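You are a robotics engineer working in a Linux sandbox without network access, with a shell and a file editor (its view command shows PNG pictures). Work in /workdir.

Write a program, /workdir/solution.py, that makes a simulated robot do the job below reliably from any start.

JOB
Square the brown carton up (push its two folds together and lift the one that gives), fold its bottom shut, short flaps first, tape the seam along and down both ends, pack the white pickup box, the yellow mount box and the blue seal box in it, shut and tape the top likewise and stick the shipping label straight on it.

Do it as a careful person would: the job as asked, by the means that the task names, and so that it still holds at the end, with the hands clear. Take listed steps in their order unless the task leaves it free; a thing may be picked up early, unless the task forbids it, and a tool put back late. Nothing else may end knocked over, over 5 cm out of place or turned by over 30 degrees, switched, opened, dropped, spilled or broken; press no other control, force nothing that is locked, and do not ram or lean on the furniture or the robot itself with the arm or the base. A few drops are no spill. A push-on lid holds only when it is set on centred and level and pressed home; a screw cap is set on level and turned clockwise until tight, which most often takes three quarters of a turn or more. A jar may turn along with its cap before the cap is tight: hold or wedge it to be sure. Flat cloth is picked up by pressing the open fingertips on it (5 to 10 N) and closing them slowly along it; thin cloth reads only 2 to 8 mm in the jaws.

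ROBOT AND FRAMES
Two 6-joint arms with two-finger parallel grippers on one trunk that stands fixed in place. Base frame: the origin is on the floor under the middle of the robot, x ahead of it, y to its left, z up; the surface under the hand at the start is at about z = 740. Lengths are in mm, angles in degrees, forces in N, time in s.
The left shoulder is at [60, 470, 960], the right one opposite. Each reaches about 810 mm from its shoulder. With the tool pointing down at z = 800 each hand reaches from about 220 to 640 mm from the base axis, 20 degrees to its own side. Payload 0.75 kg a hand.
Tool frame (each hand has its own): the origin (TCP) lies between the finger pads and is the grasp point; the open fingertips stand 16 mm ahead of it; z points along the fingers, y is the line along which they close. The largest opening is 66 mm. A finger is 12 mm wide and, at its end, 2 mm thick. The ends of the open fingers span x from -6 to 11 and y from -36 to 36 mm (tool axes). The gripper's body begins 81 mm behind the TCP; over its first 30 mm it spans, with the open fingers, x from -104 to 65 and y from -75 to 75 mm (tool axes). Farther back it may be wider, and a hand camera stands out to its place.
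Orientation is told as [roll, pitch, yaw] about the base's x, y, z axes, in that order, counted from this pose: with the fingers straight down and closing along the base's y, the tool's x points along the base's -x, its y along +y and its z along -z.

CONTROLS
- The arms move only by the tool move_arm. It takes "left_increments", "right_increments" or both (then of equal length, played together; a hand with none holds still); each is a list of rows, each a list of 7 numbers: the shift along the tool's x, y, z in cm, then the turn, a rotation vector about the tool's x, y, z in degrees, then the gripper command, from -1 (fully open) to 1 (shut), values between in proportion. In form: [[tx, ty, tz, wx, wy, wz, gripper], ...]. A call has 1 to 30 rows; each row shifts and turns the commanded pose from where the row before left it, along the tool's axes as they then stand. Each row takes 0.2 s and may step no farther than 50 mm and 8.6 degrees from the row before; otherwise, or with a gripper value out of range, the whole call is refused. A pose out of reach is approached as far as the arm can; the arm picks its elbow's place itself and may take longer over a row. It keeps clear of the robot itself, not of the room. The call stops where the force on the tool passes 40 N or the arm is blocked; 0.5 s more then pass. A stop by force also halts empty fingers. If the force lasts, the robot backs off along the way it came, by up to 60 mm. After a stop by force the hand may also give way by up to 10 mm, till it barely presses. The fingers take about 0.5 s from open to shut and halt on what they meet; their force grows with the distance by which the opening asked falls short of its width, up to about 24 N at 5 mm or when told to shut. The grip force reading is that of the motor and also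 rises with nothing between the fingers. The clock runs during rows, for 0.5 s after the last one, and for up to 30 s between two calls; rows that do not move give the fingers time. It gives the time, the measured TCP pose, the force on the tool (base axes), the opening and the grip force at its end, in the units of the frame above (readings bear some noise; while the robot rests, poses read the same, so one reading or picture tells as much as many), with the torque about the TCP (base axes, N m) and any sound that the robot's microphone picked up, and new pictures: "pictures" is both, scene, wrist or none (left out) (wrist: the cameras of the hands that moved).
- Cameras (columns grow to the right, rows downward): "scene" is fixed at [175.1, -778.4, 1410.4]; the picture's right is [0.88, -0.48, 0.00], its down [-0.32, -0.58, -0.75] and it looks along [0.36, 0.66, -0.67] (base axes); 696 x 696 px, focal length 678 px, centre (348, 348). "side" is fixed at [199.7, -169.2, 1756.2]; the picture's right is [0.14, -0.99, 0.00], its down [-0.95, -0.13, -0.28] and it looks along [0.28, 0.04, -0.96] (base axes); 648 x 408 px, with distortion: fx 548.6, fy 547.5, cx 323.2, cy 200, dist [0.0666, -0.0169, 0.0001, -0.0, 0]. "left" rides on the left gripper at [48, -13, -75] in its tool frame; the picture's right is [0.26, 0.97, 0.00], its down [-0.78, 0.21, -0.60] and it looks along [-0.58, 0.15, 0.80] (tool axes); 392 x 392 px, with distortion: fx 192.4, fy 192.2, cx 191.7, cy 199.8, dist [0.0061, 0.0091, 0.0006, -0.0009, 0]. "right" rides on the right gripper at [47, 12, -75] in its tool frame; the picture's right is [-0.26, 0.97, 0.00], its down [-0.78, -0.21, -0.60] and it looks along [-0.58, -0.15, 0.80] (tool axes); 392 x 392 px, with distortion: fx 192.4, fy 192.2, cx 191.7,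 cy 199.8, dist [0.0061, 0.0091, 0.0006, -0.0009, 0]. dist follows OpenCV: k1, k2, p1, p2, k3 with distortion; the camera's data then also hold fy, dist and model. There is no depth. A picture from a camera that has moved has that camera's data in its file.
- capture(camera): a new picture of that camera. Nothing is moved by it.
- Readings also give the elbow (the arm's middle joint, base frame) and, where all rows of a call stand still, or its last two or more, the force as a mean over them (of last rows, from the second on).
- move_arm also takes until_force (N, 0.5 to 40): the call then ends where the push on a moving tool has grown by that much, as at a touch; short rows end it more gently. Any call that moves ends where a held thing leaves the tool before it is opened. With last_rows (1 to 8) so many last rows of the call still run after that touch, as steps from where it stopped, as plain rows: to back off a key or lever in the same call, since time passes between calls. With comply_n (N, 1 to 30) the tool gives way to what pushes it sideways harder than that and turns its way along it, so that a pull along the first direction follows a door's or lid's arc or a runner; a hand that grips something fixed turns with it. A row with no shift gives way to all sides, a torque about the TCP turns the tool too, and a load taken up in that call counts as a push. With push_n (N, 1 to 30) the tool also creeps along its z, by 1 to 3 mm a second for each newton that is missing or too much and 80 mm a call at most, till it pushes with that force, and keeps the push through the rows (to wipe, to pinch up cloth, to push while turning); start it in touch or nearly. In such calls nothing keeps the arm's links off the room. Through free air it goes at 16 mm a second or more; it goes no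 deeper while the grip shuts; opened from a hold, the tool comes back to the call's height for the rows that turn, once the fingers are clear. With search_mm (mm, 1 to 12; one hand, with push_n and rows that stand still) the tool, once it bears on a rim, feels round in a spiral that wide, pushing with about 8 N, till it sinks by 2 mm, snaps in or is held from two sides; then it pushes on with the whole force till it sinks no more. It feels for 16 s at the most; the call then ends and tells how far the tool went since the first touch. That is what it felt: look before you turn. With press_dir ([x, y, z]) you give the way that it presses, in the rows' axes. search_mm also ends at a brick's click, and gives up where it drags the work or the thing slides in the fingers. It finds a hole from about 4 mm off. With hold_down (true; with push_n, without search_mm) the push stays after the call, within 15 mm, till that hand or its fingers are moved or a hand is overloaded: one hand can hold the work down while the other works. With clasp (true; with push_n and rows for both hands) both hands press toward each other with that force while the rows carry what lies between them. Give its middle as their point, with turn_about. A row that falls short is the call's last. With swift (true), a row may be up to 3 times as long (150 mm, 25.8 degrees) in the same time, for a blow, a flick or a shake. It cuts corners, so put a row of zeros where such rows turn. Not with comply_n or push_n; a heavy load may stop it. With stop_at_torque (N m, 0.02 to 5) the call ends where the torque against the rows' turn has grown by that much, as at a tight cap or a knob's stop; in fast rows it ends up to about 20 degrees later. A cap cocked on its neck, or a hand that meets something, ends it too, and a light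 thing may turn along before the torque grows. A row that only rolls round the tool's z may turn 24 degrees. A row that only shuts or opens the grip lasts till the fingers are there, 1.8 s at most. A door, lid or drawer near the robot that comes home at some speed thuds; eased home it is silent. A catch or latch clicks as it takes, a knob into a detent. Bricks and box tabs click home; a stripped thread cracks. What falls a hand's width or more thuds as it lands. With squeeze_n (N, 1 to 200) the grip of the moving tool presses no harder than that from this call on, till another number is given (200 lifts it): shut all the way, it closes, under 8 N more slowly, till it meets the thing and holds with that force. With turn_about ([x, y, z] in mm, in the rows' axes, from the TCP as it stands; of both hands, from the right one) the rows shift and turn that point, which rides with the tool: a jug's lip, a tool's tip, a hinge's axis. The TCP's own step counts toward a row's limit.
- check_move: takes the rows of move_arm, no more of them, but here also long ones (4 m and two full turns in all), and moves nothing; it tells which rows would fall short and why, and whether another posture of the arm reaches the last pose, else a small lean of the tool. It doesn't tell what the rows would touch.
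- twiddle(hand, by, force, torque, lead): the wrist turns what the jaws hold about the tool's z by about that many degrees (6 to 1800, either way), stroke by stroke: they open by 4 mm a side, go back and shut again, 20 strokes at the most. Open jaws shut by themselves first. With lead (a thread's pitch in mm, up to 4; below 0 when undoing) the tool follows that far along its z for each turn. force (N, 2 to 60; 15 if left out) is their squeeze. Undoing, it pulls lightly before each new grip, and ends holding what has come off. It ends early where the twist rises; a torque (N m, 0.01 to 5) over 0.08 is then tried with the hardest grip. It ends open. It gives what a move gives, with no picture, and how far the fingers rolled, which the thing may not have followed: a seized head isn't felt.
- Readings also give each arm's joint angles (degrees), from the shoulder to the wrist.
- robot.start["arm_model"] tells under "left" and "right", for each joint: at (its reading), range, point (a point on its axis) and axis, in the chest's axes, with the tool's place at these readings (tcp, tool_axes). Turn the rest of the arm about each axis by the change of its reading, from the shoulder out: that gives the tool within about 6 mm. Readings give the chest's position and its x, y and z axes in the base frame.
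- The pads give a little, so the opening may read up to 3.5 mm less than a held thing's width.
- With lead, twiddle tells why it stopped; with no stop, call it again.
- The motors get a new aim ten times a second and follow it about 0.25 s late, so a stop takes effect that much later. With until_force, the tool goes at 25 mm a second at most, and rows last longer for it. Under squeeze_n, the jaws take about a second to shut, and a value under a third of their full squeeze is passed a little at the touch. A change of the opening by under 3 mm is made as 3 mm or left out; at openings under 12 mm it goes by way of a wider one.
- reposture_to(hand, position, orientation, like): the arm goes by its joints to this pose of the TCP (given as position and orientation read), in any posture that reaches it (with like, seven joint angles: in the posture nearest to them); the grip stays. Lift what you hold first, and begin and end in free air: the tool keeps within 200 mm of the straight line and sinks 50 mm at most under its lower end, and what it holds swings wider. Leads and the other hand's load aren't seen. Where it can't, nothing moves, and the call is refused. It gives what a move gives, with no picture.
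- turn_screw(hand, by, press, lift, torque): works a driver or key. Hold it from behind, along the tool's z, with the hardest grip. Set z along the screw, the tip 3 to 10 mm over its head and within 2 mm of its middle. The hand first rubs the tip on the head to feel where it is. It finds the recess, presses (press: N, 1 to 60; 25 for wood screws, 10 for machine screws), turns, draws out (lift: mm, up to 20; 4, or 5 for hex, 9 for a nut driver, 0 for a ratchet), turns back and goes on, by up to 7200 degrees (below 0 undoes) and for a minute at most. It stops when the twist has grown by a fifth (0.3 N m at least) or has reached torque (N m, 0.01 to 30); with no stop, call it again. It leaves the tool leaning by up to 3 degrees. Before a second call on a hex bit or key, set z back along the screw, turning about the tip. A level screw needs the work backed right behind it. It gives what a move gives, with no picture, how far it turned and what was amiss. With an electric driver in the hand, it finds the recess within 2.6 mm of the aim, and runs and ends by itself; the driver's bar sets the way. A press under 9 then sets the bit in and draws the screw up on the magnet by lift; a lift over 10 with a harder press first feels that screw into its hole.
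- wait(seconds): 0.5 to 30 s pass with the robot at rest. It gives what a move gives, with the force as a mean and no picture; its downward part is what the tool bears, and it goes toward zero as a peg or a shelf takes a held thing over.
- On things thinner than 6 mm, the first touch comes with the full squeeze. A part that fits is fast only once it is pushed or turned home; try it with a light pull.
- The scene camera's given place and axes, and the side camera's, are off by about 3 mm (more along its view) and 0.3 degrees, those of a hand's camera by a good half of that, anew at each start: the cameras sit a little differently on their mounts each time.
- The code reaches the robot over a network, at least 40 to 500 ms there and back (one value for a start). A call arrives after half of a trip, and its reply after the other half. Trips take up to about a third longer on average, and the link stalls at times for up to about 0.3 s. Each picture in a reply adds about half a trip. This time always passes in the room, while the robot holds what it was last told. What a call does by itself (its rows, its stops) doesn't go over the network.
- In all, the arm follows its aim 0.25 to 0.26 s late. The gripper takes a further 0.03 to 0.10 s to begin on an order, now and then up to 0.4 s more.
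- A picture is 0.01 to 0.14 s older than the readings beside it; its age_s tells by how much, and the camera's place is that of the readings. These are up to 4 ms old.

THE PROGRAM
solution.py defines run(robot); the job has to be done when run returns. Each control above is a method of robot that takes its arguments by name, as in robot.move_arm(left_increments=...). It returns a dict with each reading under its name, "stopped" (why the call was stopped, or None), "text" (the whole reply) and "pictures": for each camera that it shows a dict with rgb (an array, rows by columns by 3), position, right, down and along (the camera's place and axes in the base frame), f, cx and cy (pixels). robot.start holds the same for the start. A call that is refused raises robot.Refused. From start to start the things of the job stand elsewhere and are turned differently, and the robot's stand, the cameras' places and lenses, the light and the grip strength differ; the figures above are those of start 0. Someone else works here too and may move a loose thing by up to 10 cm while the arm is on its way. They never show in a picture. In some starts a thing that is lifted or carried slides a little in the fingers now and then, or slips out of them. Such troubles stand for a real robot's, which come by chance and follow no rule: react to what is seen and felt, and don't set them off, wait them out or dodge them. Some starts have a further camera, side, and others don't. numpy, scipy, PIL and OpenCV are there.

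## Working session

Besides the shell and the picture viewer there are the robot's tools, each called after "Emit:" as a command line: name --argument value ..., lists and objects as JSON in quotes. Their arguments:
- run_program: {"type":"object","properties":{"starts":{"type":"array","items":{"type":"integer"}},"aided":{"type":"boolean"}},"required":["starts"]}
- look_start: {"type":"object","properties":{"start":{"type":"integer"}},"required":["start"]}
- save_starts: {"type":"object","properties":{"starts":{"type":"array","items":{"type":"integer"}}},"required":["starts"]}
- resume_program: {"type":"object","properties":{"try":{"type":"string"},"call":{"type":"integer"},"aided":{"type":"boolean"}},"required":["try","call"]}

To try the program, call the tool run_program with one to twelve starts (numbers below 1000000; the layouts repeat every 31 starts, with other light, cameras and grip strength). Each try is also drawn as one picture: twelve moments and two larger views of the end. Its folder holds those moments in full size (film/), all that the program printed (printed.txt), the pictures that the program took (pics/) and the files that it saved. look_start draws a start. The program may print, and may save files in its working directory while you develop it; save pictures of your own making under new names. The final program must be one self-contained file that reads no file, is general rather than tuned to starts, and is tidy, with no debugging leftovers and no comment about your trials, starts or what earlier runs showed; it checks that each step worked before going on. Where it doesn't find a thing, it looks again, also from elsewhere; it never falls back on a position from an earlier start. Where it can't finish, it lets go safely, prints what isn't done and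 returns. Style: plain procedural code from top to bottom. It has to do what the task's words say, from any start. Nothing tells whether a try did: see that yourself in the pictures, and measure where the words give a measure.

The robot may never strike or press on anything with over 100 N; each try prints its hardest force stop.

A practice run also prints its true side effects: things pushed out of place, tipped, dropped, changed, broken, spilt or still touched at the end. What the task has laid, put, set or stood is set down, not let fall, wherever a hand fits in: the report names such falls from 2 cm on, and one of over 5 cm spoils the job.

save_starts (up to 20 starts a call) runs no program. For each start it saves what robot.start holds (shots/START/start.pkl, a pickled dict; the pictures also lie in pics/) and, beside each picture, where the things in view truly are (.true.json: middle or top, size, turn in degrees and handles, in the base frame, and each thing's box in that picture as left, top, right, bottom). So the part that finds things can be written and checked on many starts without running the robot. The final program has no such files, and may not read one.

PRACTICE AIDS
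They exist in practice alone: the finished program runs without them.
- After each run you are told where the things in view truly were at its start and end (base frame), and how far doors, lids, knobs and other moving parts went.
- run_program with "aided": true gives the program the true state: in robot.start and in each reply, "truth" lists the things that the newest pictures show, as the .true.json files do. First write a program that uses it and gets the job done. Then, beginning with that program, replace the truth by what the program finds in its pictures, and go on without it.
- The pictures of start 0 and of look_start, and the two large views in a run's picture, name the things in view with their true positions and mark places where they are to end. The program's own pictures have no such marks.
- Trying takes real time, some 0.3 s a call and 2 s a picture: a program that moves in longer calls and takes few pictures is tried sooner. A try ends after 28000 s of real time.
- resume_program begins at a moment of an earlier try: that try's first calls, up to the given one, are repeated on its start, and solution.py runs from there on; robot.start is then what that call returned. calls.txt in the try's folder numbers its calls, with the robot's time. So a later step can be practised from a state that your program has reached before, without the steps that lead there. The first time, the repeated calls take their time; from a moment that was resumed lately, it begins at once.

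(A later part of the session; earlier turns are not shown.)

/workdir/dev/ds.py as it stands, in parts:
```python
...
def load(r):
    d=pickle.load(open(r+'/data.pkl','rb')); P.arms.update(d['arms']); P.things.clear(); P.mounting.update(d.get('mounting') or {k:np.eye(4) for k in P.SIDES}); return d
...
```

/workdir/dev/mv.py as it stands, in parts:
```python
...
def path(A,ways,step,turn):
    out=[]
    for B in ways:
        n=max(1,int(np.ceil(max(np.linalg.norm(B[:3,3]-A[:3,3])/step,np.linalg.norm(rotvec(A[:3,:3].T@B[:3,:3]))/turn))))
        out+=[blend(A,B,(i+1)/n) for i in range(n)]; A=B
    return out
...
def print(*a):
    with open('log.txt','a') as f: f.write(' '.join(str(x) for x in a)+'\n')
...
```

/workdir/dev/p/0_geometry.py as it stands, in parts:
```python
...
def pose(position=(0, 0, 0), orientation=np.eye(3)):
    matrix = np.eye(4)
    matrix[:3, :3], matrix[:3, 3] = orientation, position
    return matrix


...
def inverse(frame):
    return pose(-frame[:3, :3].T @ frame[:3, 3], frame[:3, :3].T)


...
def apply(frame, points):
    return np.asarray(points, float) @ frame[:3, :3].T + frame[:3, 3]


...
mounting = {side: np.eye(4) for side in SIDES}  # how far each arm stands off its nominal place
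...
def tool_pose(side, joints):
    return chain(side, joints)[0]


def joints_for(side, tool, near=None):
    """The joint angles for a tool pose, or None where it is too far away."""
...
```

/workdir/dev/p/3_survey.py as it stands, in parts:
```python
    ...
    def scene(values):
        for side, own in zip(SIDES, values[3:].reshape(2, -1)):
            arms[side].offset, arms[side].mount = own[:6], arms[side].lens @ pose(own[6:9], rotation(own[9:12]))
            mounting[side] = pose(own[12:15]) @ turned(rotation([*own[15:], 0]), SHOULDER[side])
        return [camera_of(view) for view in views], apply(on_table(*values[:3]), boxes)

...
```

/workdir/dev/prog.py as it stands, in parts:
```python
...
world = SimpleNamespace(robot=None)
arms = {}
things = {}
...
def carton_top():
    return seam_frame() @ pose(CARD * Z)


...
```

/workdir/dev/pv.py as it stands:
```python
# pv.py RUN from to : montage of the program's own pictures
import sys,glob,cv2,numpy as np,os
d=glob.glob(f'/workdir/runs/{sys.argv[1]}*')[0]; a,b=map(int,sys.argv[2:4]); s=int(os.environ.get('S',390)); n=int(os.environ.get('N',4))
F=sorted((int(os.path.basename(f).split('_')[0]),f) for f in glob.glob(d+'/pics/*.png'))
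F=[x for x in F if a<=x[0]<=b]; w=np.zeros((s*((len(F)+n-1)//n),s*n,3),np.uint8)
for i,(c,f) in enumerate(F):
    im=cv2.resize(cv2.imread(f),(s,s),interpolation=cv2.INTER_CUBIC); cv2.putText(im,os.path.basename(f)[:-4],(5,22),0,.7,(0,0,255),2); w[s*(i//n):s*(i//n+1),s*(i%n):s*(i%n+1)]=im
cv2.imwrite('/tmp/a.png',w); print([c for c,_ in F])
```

View /tmp/a.png

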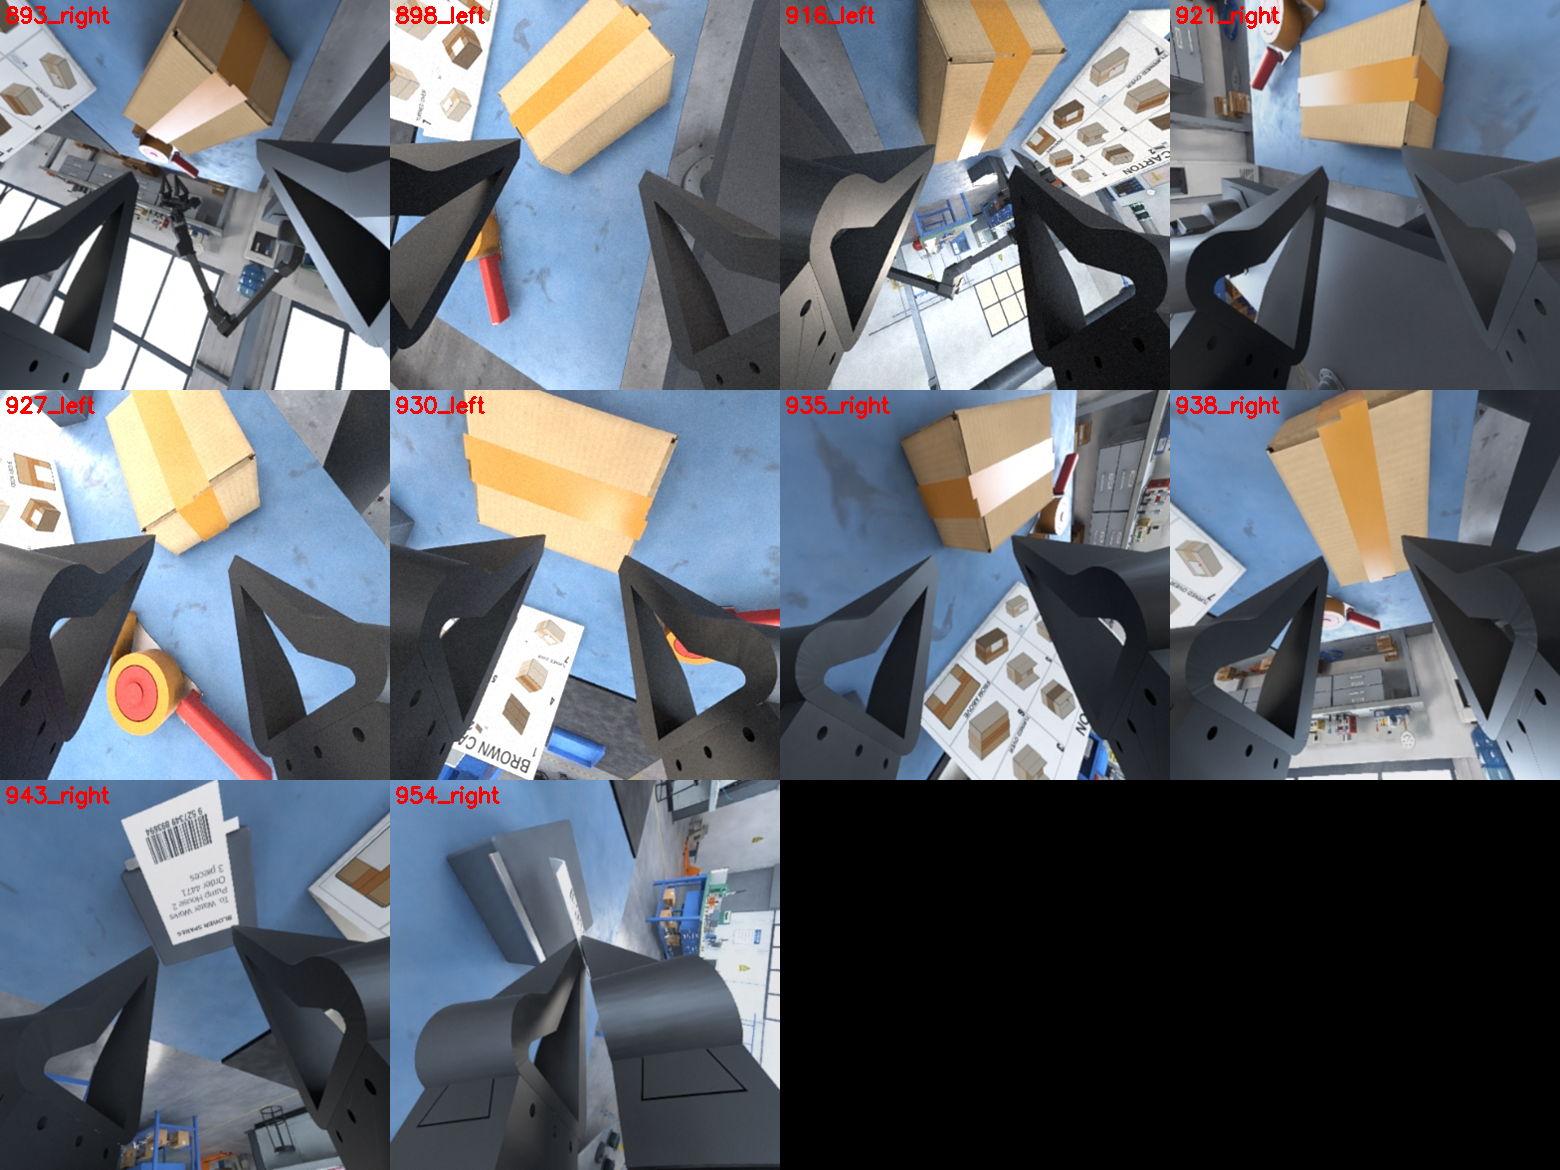

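```bash
cd /workdir; S=390 python3 dev/pv.py 092_start48 955 1040; python3 - <<'E'
import cv2,numpy as np
a=cv2.imread('/tmp/a.png'); f=cv2.imread('/workdir/runs/092_start48/film/11_2237s.png'); print(f.shape)
g=cv2.imread('/workdir/runs/092_start48/film.png')[700:820,160:460]
c=cv2.resize(f[200:440,440:696],(780,731),interpolation=cv2.INTER_CUBIC); g=cv2.resize(g,(780,312),interpolation=cv2.INTER_CUBIC); g=np.vstack([g,np.zeros((731-312,780,3),np.uint8)])
cv2.imwrite('/tmp/a.png',np.vstack([a[:390],np.hstack([c,g])]))
E
```

```text
[1000, 1017, 1023, 1028, 1031, 1034, 1038]
(400, 640, 3)
```

View /tmp/a.png

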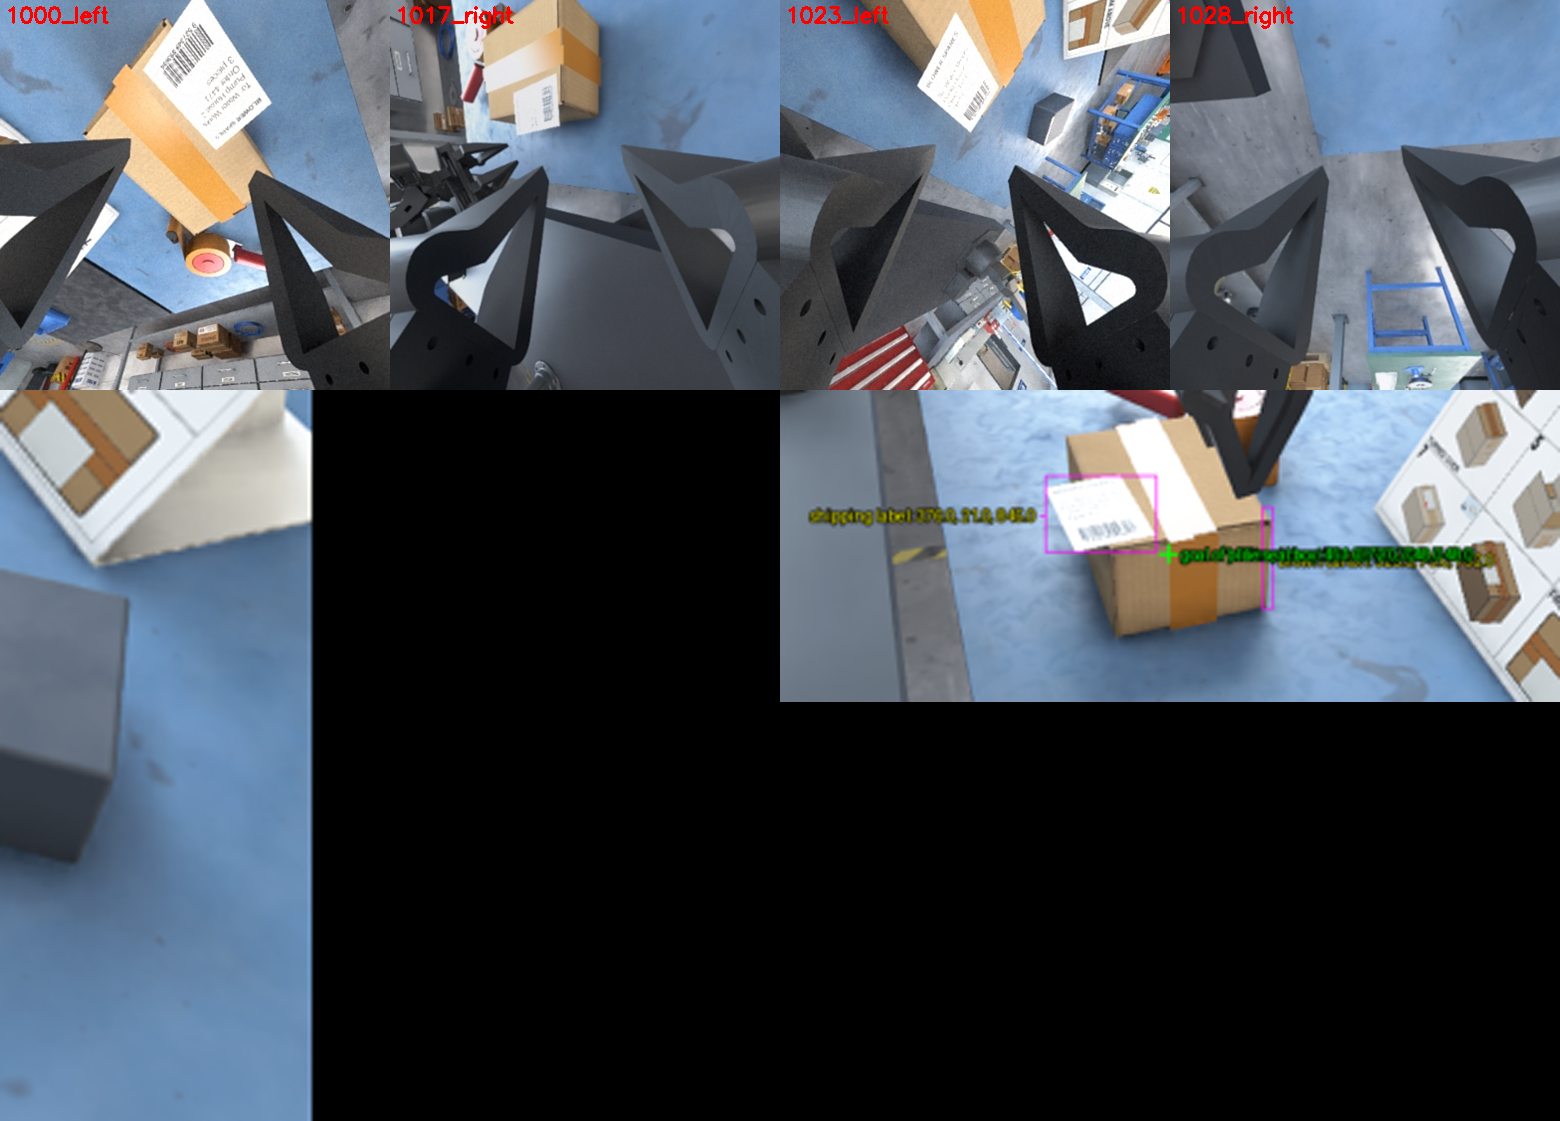

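```bash
cd /workdir; for r in runs/090* runs/088*; do echo "$(basename $r) $(grep -E ' label (way|\[)' $r/log.txt | cut -d' ' -f4- | tr '\n' '|')"; done; python3 - <<'E'
import cv2,numpy as np
d='/workdir/runs/092_start48/pics/'
a=cv2.imread(d+'935_right.png')[200:392,130:322]; b=cv2.imread(d+'943_right.png')[0:192,200:392]; c=cv2.imread(d+'916_left.png')[10:202,200:392]
cv2.imwrite('/tmp/a.png',np.hstack([cv2.resize(x,(560,560),interpolation=cv2.INTER_CUBIC) for x in (a,b,c)]))
E
```

```text
090_start13 way 30 0 3|[-2 -0 -1] 0.88|
090_start14 way 30 0 3|[-2 -0 0] 0.84|
090_start16 way 30 0 3|[-2 2 1] 0.79|
090_start17 
090_start18 
090_start19 way 30 0 3|[0 0 1] 0.86|
090_start22 way 30 0 3|[-4 2 -0] 0.86|
090_start23 way 30 0 3|[-4 2 -178] 0.82|
090_start27 way 30 0 3|[-0 2 0] 0.86|
090_start29 way 30 0 3|[-2 -2 1] 0.88|
090_start6 way 30 0 3|[-2 -2 -1] 0.60|
090_start7 way 30 0 3|[-0 6 -176] 0.89|
088_start15 way 30 0 3|[0 0 -1] 0.66|
088_start18 
088_start2 way 30 0 3|[-2 2 0] 0.84|
088_start20 way 50 0 1.40|[4 -2 -0] 0.88|
088_start22 
088_start23 
088_start25 way 30 0 3|[-2 -0 -0] 0.63|
088_start26 way 30 0 3|[-0 0 0] 0.89|
088_start28 way 30 0 3|[2 0 0] 0.85|
088_start30 
088_start5 way 30 0 3|[-4 -0 1] 0.67|
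088_start7 
```

View /tmp/a.png

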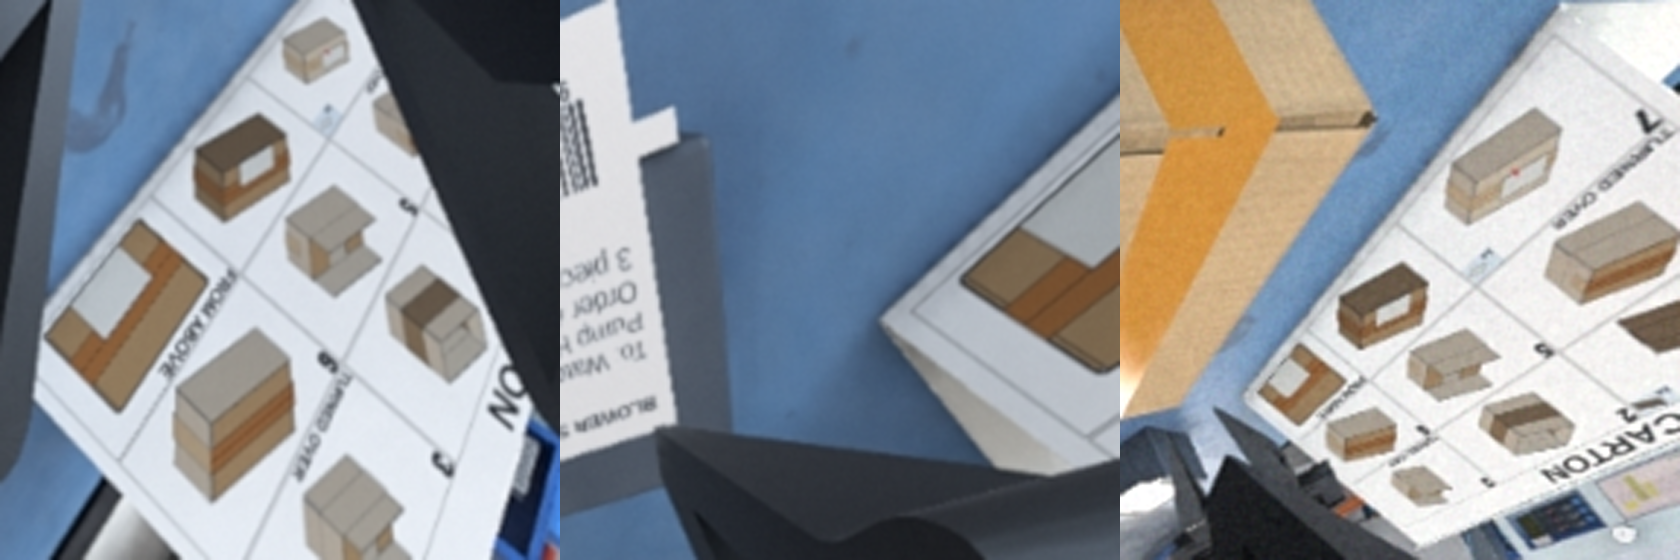

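```bash
cd /workdir; cat shots/*/pics/*.true.json | grep -o '"name": "[^"]*"' | sort | uniq -c | sort -rn | tail -12; python3 -c "
import json,glob
K=set()
for f in glob.glob('shots/*/pics/*.true.json'):
    j=json.load(open(f)); K|=set(j)
    for t in j['things']: K|={(k) for k in t}
print(K)
j=json.load(open(sorted(glob.glob('shots/0/pics/*scene.true.json'))[0])); print({k:v for k,v in j.items() if k!='things'})
print([t for t in j['things'] if 'goal' in json.dumps(t)])"; for r in runs/090* runs/088*; do echo "$(basename $r) $(grep -E 'scene (tape|peeled|laid)|brown carton \[' $r/log.txt | grep -B2 -A3 'scene peeled' | grep -oE '(peeled|laid|tape|carton) .*true \[[^]]*\]' | sed -E 's/ \[[^]]*\] [0-9.]+ true//; s/ true//' | tr '\n' '|')"; done
```

```text
    116 "name": "brown carton front bottom flap"
    116 "name": "brown carton back top flap"
    116 "name": "brown carton back bottom flap"
    112 "name": "brown carton left top flap"
     88 "name": "brown carton front top flap"
     84 "name": "label feeder"
     76 "name": "red tape gun"
     68 "name": "brown carton"
     68 "name": "brown carton right bottom flap"
     64 "name": "brown carton right wall"
     44 "name": "brown carton right top flap"
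     20 "name": "leaflet"
{'size', 'now', 'axis', 'time_s', 'pivot', 'centre', 'things', 'handles', 'yaw', 'foot_top_z', 'moves', 'shut_open', 'name', 'box', 'tilt', 'top'}
{'time_s': 0.0}
[]
090_start13 carton [393 16 -92]|laid [393 16 -92]|carton [390 -44 -91]|
090_start14 carton [382 9 -92]|peeled [382 9 -92]|laid [382 8 -92]|carton [383 -112 -92]|
090_start16 carton [388 10 -93]|peeled [388 9 -93]|laid [388 8 -94]|
090_start17 
090_start18 
090_start19 carton [396 8 -92]|peeled [395 8 -92]|laid [395 7 -92]|
090_start22 carton [390 13 -92]|peeled [390 13 -93]|laid [390 12 -93]|carton [387 -49 -92]|
090_start23 carton [388 10 -91]|peeled [388 10 -91]|laid [388 11 -91]|
090_start27 carton [395 10 -93]|peeled [395 11 -93]|laid [394 9 -93]|
090_start29 carton [390 8 -92]|peeled [390 9 -92]|laid [390 6 -92]|
090_start6 carton [418 28 -91]|peeled [418 28 -92]|laid [417 25 -92]|
090_start7 carton [388 9 -93]|peeled [388 9 -93]|laid [396 25 -97]|
088_start15 carton [392 12 -93]|peeled [392 11 -93]|laid [393 11 -93]|
088_start18 
088_start2 carton [388 8 -92]|peeled [388 9 -92]|laid [388 6 -92]|carton [388 -112 -91]|
088_start20 carton [391 13 -90]|peeled [391 13 -90]|laid [391 11 -90]|carton [388 -47 -91]|
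088_start22 
088_start23 
088_start25 carton [393 12 -91]|peeled [393 12 -91]|laid [394 9 -92]|carton [395 -110 -91]|
088_start26 carton [392 15 -92]|peeled [392 15 -92]|laid [392 13 -92]|
088_start28 carton [387 13 -92]|peeled [387 14 -92]|laid [386 12 -92]|carton [388 -109 -92]|
088_start30 
088_start5 carton [389 8 -92]|peeled [390 9 -92]|laid [389 8 -92]|
088_start7 
```

```bash
cd /workdir; cat dev/fr.py; dev/l 090_start7 . 22; cat > /tmp/g.py <<'E'
import sys,pickle,numpy as np,cv2
sys.path.insert(0,'/workdir/dev'); import prog as P, lay
np.set_printoptions(suppress=True,precision=0,linewidth=200)
for run in sys.argv[1:]:
  d=pickle.load(open(f'/workdir/runs/{run}/data.pkl','rb'))
  P.arms.update(d['arms']); P.things.update(d['things']); P.mounting.update(d['mounting']); vars(P.world).update(d['world']); P.world.doubtful=[]
  import glob,re
  c0=[int(l.split()[0]) for l in open(f'/workdir/runs/{run}/log.txt') if '>> lay_label' in l][0]
  ck=pickle.load(open(f'/workdir/runs/{run}/ck{c0}.pkl','rb')); P.things.update(ck['things']); top=P.carton_top(); print(run)
  for c in d['log']:
    if c0-2<=c[0]<c0+26:
        r=c[3]; out=[]
        for s in P.SIDES:
            if s+'_position' not in r: continue
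            j=P.joints_for(s,P.mounting[s]@P.pose(r[s+'_position'],P.Rotation.from_euler('xyz',r[s+'_orientation'],degrees=True).as_matrix()@P.DOWN),np.delete(r[s+'_joint angles'],2))
            T=P.inverse(top)@P.tool_pose(s,j+P.arms[s].offset); A=P.inverse(top)@P.tool_pose(s,c[4][s]+P.arms[s].offset)
            out+=[s[0],P.apply(T,P.PAD),np.array(r[s+'_force'])]+([j] if s=='right' else [])
        print(c[0],c[1][:4],*out)
E
python3 /tmp/g.py 090_start7 090_start27
```

```text
# fr.py RUN from to : readings per call (tip position, tip minus aim, force)
import sys; sys.path.insert(0,'/workdir/dev')
import pickle,glob,numpy as np, prog as P
f=lambda v:'['+' '.join('%.0f'%x for x in v)+']'
d=pickle.load(open(glob.glob(f'/workdir/runs/{sys.argv[1]}*')[0]+'/data.pkl','rb')); L=d['log']; P.arms.update(d['arms']); P.mounting.update(d['mounting'])
sides=[s for s in P.SIDES if len(sys.argv)<5 or s[0]==sys.argv[4]]
for i,(c,n,tag,r,_) in enumerate(L):
    if not int(sys.argv[2])<=c<=int(sys.argv[3]) or 'left_position' not in r: continue
    s='%d %s '%(c,n[:4]); 
    for side in sides:
        a=P.arms[side]; sent=L[min(i+1,len(L)-1)][4][side]; a.read=sent; P.take_readings(r); p=P.apply(P.tool_now(side),P.TIP)
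        s+='%s %s e%s F%s o%.1f '%(side[0],f(p-(0,0,740)),f(p-P.apply(P.tool_pose(side,sent+a.offset),P.TIP)),f(r[side+'_force']),r[side+'_opening'])
    print(s,(r['stopped'] or '')[:40])
== 090_start7
1000 2030 brown carton [391 10 -93 91] 1.15 true [388 9 -93] z792 sk90 bB90 fB90 lB90 bT90 fT90 lT90 rT90
1001 2030 scene brown carton true  sk87 
1017 2058 tape 53 56 56 55 60 63 65 67 66 64 64 63 64 65 63 68 66 67 66 65 54 56 52 51 50 60 64 61 64
1018 2058 scene tape true  sk87 
1018 2058 >> stick_label
1018 2058 >> peel_label
1021 2062 label feeder [495 -298 0] 2 err [5 2 0]
1022 2064 label way 30 0 3
1031 2088 peeled
1032 2088 scene peeled true [388 9 -93] z792 sk90 bB90 fB90 lB90 bT90 fT90 lT90 rT90
1033 2088 label feeder [0 0 0] 0.00 err [-453 300 0]
1033 2088 >> lay_label
1057 2130 laid
1058 2130 scene laid true [396 25 -97] z792 sk90 bB90 fB90 lB90 bT90 fT90 lT90 rT90
1078 2158 label [-0 6 -176] 0.89
1078 2158 >> put_gun_back
1078 2158 >> pick tape gun left
1082 2164 tape gun [547 407 -68] 2 err [1 4 -0]
1087 2172 tape gun [548 405 -68] 2 err [2 2 -0]
1092 2180 >> put left
1103 2198 scene end true  sk87 
1103 2198 end, real 3356 s, cpu 68
090_start7
1031 move l [436.  61. 315.] [ 1. -0.  1.] r [-306.  -45.   55.] [-1. -0. -8.] [  43.    3.  143. -112.   40. -131.]
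1032 capt
1033 capt
1034 move l [436.  61. 315.] [ 2. -0.  0.] r [-182.   58.   36.] [-7. -7.  1.] [ 43.   8. 116.  17.  45. -49.]
1035 move l [436.  61. 315.] [1. 1. 0.] r [-61.   1. 125.] [-9. -6.  0.] [ 38.  16. 101.  65.  44.  -6.]
1036 repo l [436.  61. 315.] [ 2. -1.  0.] r [-60.   1. 126.] [-8. -5.  2.] [ 38.  16. 101.  66.  44.  -6.]
1037 move l [436.  61. 315.] [2. 0. 0.] r [-21.   2.  91.] [-8. -8.  1.] [42. 23. 97. 69. 39. -8.]
1038 move l [436.  61. 315.] [ 1. -0. -0.] r [-17.  -0.  91.] [-7. -7.  2.] [ 42.  24.  96.  70.  39. -10.]
1039 move l [436.  61. 315.] [ 1. -1.  0.] r [-19.  -1.  89.] [ 2.  2. -1.] [42. 24. 96. 69. 39. -8.]
1040 move l [436.  61. 315.] [1. 0. 1.] r [-17.  -1.  74.] [2. 1. 4.] [ 42.  26.  97.  73.  38. -13.]
1041 move l [436.  61. 315.] [1. 0. 0.] r [-19.   1.  70.] [3. 2. 4.] [ 42.  26.  98.  74.  38. -14.]
1042 move l [436.  61. 315.] [1. 0. 1.] r [-27.  -1.  57.] [1. 2. 4.] [ 41.  26. 100.  77.  38. -19.]
1043 move l [436.  61. 315.] [ 2. -0.  0.] r [-30.  -1.  52.] [0. 1. 3.] [ 41.  27. 101.  78.  38. -20.]
1044 move l [436.  61. 315.] [-0. -0. -0.] r [-40.  -1.  33.] [1. 2. 4.] [ 40.  28. 103.  82.  38. -26.]
1045 move l [436.  61. 315.] [ 0. -1.  0.] r [-42.   1.  31.] [-0.  2.  4.] [ 40.  28. 104.  83.  39. -27.]
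1046 move l [436.  61. 315.] [1. 0. 1.] r [-45.   2.  14.] [0. 1. 8.] [ 39.  30. 105.  87.  39. -33.]
1047 move l [436.  61. 315.] [ 1. -1. -0.] r [-46.   2.  13.] [1. 2. 8.] [ 39.  30. 105.  88.  39. -34.]
1048 move l [436.  61. 315.] [ 0.  0. -1.] r [-47.   2.  10.] [-4. -0. 11.] [ 39.  30. 105.  87.  39. -33.]
1049 move l [436.  61. 315.] [1. 0. 0.] r [-48.   2.   9.] [-3. -1.  9.] [ 39.  30. 105.  87.  39. -33.]
1050 move l [42.  1. 60.] [-2.  2.  3.] r [-48.   2.   9.] [-4. -1. 10.] [ 39.  30. 105.  87.  39. -33.]
1051 repo l [42.  1. 58.] [-6.  8.  0.] r [-48.   2.   9.] [-4. -1. 10.] [ 39.  30. 105.  87.  39. -33.]
1052 move l [41.  2. 22.] [ 1. -1.  5.] r [-48.   2.   9.] [-3. -1. 10.] [ 39.  30. 105.  87.  39. -32.]
1053 move l [41.  2. 17.] [ 0. -2.  4.] r [-48.   2.   9.] [-5. -1. 10.] [ 39.  30. 105.  87.  39. -32.]
1054 move l [42.  3.  8.] [-2.  2. 12.] r [-48.   2.   9.] [-3.  0.  9.] [ 39.  30. 105.  87.  39. -33.]
1055 move l [40.  3.  8.] [-2.  2. 11.] r [-50.   2.   4.] [-0.  2.  6.] [ 39.  30. 105.  86.  38. -33.]
1056 move l [40.  3.  8.] [-0. -0. 13.] r [-84.   0.  16.] [ 9.  7. -6.] [ 35.  26. 111.  86.  41. -35.]
1057 move l [40.  3.  8.] [ 0. -1. 13.] r [-166.    0.  100.] [10.  5. -4.] [ 24.   9. 118.  71.  51. -24.]
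1058 capt
090_start27
909 move l [434.  69. 313.] [ 2. -0.  1.] r [-355. -106.   55.] [-1.  1. -6.] [  33.    8.  134. -111.   37. -131.]
910 capt
911 capt
912 move l [434.  69. 313.] [ 0. -0.  1.] r [-178.   26.   39.] [-6. -6.  0.] [ 40.  11. 112.  19.  41. -40.]
913 move l [434.  69. 313.] [ 2. -1.  0.] r [-61.   1. 125.] [-5. -5.  2.] [ 39.  16. 101.  64.  41.  -2.]
914 repo l [434.  69. 313.] [2. 0. 1.] r [-61.   1. 125.] [-6. -6.  0.] [ 39.  16. 101.  64.  41.  -2.]
915 move l [434.  69. 313.] [ 0. -0.  0.] r [-21.   1.  91.] [-6. -8.  2.] [43. 24. 96. 67. 37. -4.]
916 move l [434.  69. 313.] [0. 0. 1.] r [-19.   0.  91.] [-6. -8.  1.] [43. 24. 96. 67. 37. -4.]
917 move l [434.  69. 313.] [-0. -1.  1.] r [-20.   0.  72.] [-4. -2.  4.] [43. 26. 97. 71. 35. -8.]
918 move l [434.  69. 313.] [1. 0. 1.] r [-20.   1.  67.] [-6. -7.  2.] [43. 26. 97. 71. 35. -9.]
919 move l [434.  69. 313.] [-0.  1.  0.] r [-18.  -1.  71.] [-6. -6. -1.] [ 43.  26.  97.  72.  35. -10.]
920 move l [434.  69. 313.] [0. 0. 1.] r [-29.   1.  55.] [1. 0. 3.] [ 42.  27. 100.  76.  35. -15.]
921 move l [434.  69. 313.] [1. 1. 1.] r [-31.  -1.  51.] [-3. -2.  3.] [ 42.  27. 100.  76.  35. -15.]
922 move l [434.  69. 313.] [ 0. -0. -0.] r [-32.   0.  50.] [-5. -4.  1.] [ 42.  27. 100.  75.  35. -14.]
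923 move l [434.  69. 313.] [ 0.  0. -1.] r [-42.   1.  32.] [1. 0. 3.] [ 41.  28. 103.  82.  35. -23.]
924 move l [434.  69. 313.] [ 1. -0.  0.] r [-43.   1.  28.] [-8. -7.  2.] [ 41.  28. 103.  80.  36. -21.]
925 move l [434.  69. 313.] [-0. -0.  1.] r [-41.  -1.  30.] [ 4.  2. -0.] [ 41.  28. 103.  81.  36. -23.]
926 move l [434.  69. 313.] [1. 1. 1.] r [-46.   0.  15.] [-0.  2.  8.] [ 40.  30. 105.  86.  36. -29.]
927 move l [434.  69. 313.] [2. 0. 1.] r [-47.   0.  15.] [-4.  1. 10.] [ 40.  30. 104.  85.  36. -28.]
928 move l [434.  69. 313.] [ 1. -0.  0.] r [-48.  -0.  13.] [-4. -2. 14.] [ 40.  30. 105.  85.  36. -28.]
929 move l [434.  69. 313.] [1. 0. 0.] r [-48.  -0.  12.] [-2. -2. 15.] [ 40.  30. 104.  85.  36. -28.]
930 move l [42.  2. 56.] [-7.  9.  0.] r [-48.  -0.  11.] [-4. -3. 15.] [ 40.  30. 104.  85.  36. -28.]
931 repo l [41.  2. 56.] [-1.  2.  1.] r [-48.  -0.  11.] [-5. -3. 14.] [ 40.  30. 104.  85.  36. -28.]
932 move l [41.  2. 20.] [ 1. -2.  4.] r [-48.  -0.  11.] [-4. -3. 14.] [ 40.  30. 104.  85.  36. -28.]
933 move l [41.  2. 18.] [ 1. -0.  5.] r [-48.  -0.  11.] [-4. -3. 14.] [ 40.  30. 104.  85.  36. -28.]
934 move l [42.  3.  8.] [-1.  2. 16.] r [-48.  -0.  11.] [-2. -2. 14.] [ 40.  30. 104.  85.  36. -29.]
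935 move l [41.  3.  8.] [-2.  2. 16.] r [-51.   0.   5.] [-2.  1.  8.] [ 40.  31. 105.  85.  36. -28.]
936 move l [41.  3.  8.] [-2.  1. 16.] r [-85.   0.  15.] [ 8.  7. -7.] [ 36.  26. 110.  85.  39. -31.]
```

```bash
cd /workdir; ls; ls dev dev/p; wc -l dev/p/*.py
```

```text
bak
data
dev
pics
runs
shots
solution.py
start0
dev:
__pycache__
base.py
build.sh
cal.pkl
cal1.pkl
cal1.py
cal2.py
cal3.py
col.py
crop.py
dall
dry.py
dryrun.py
ds.py
ed.py
far.py
final.py
final_prog.py
fr.py
full.py
grips.py
gun.py
h.py
kt.py
l
lay.py
layouts.pkl
mkds.py
mock.py
mont.py
mv.py
near.py
p
prog.py
pv.py
sum.py
t_box.py
t_box2.py
t_cal.py
t_col.py
t_find.py
t_gun.py
t_loc.py
t_model.py
t_model2.py
t_stat.py
tapef.py
top.py
tp.py
undef.py
views.py
vis.py

dev/p:
0_geometry.py
1_0motion.py
1a_shapes.py
2_vision.py
3_survey.py
4_handling.py
5_erect.py
6_flaps.py
7_tape.py
8_pack.py
9_run.py
   252 dev/p/0_geometry.py
   344 dev/p/1_0motion.py
    94 dev/p/1a_shapes.py
   224 dev/p/2_vision.py
   251 dev/p/3_survey.py
   172 dev/p/4_handling.py
   285 dev/p/5_erect.py
   222 dev/p/6_flaps.py
   160 dev/p/7_tape.py
   202 dev/p/8_pack.py
   114 dev/p/9_run.py
  2320 total
```

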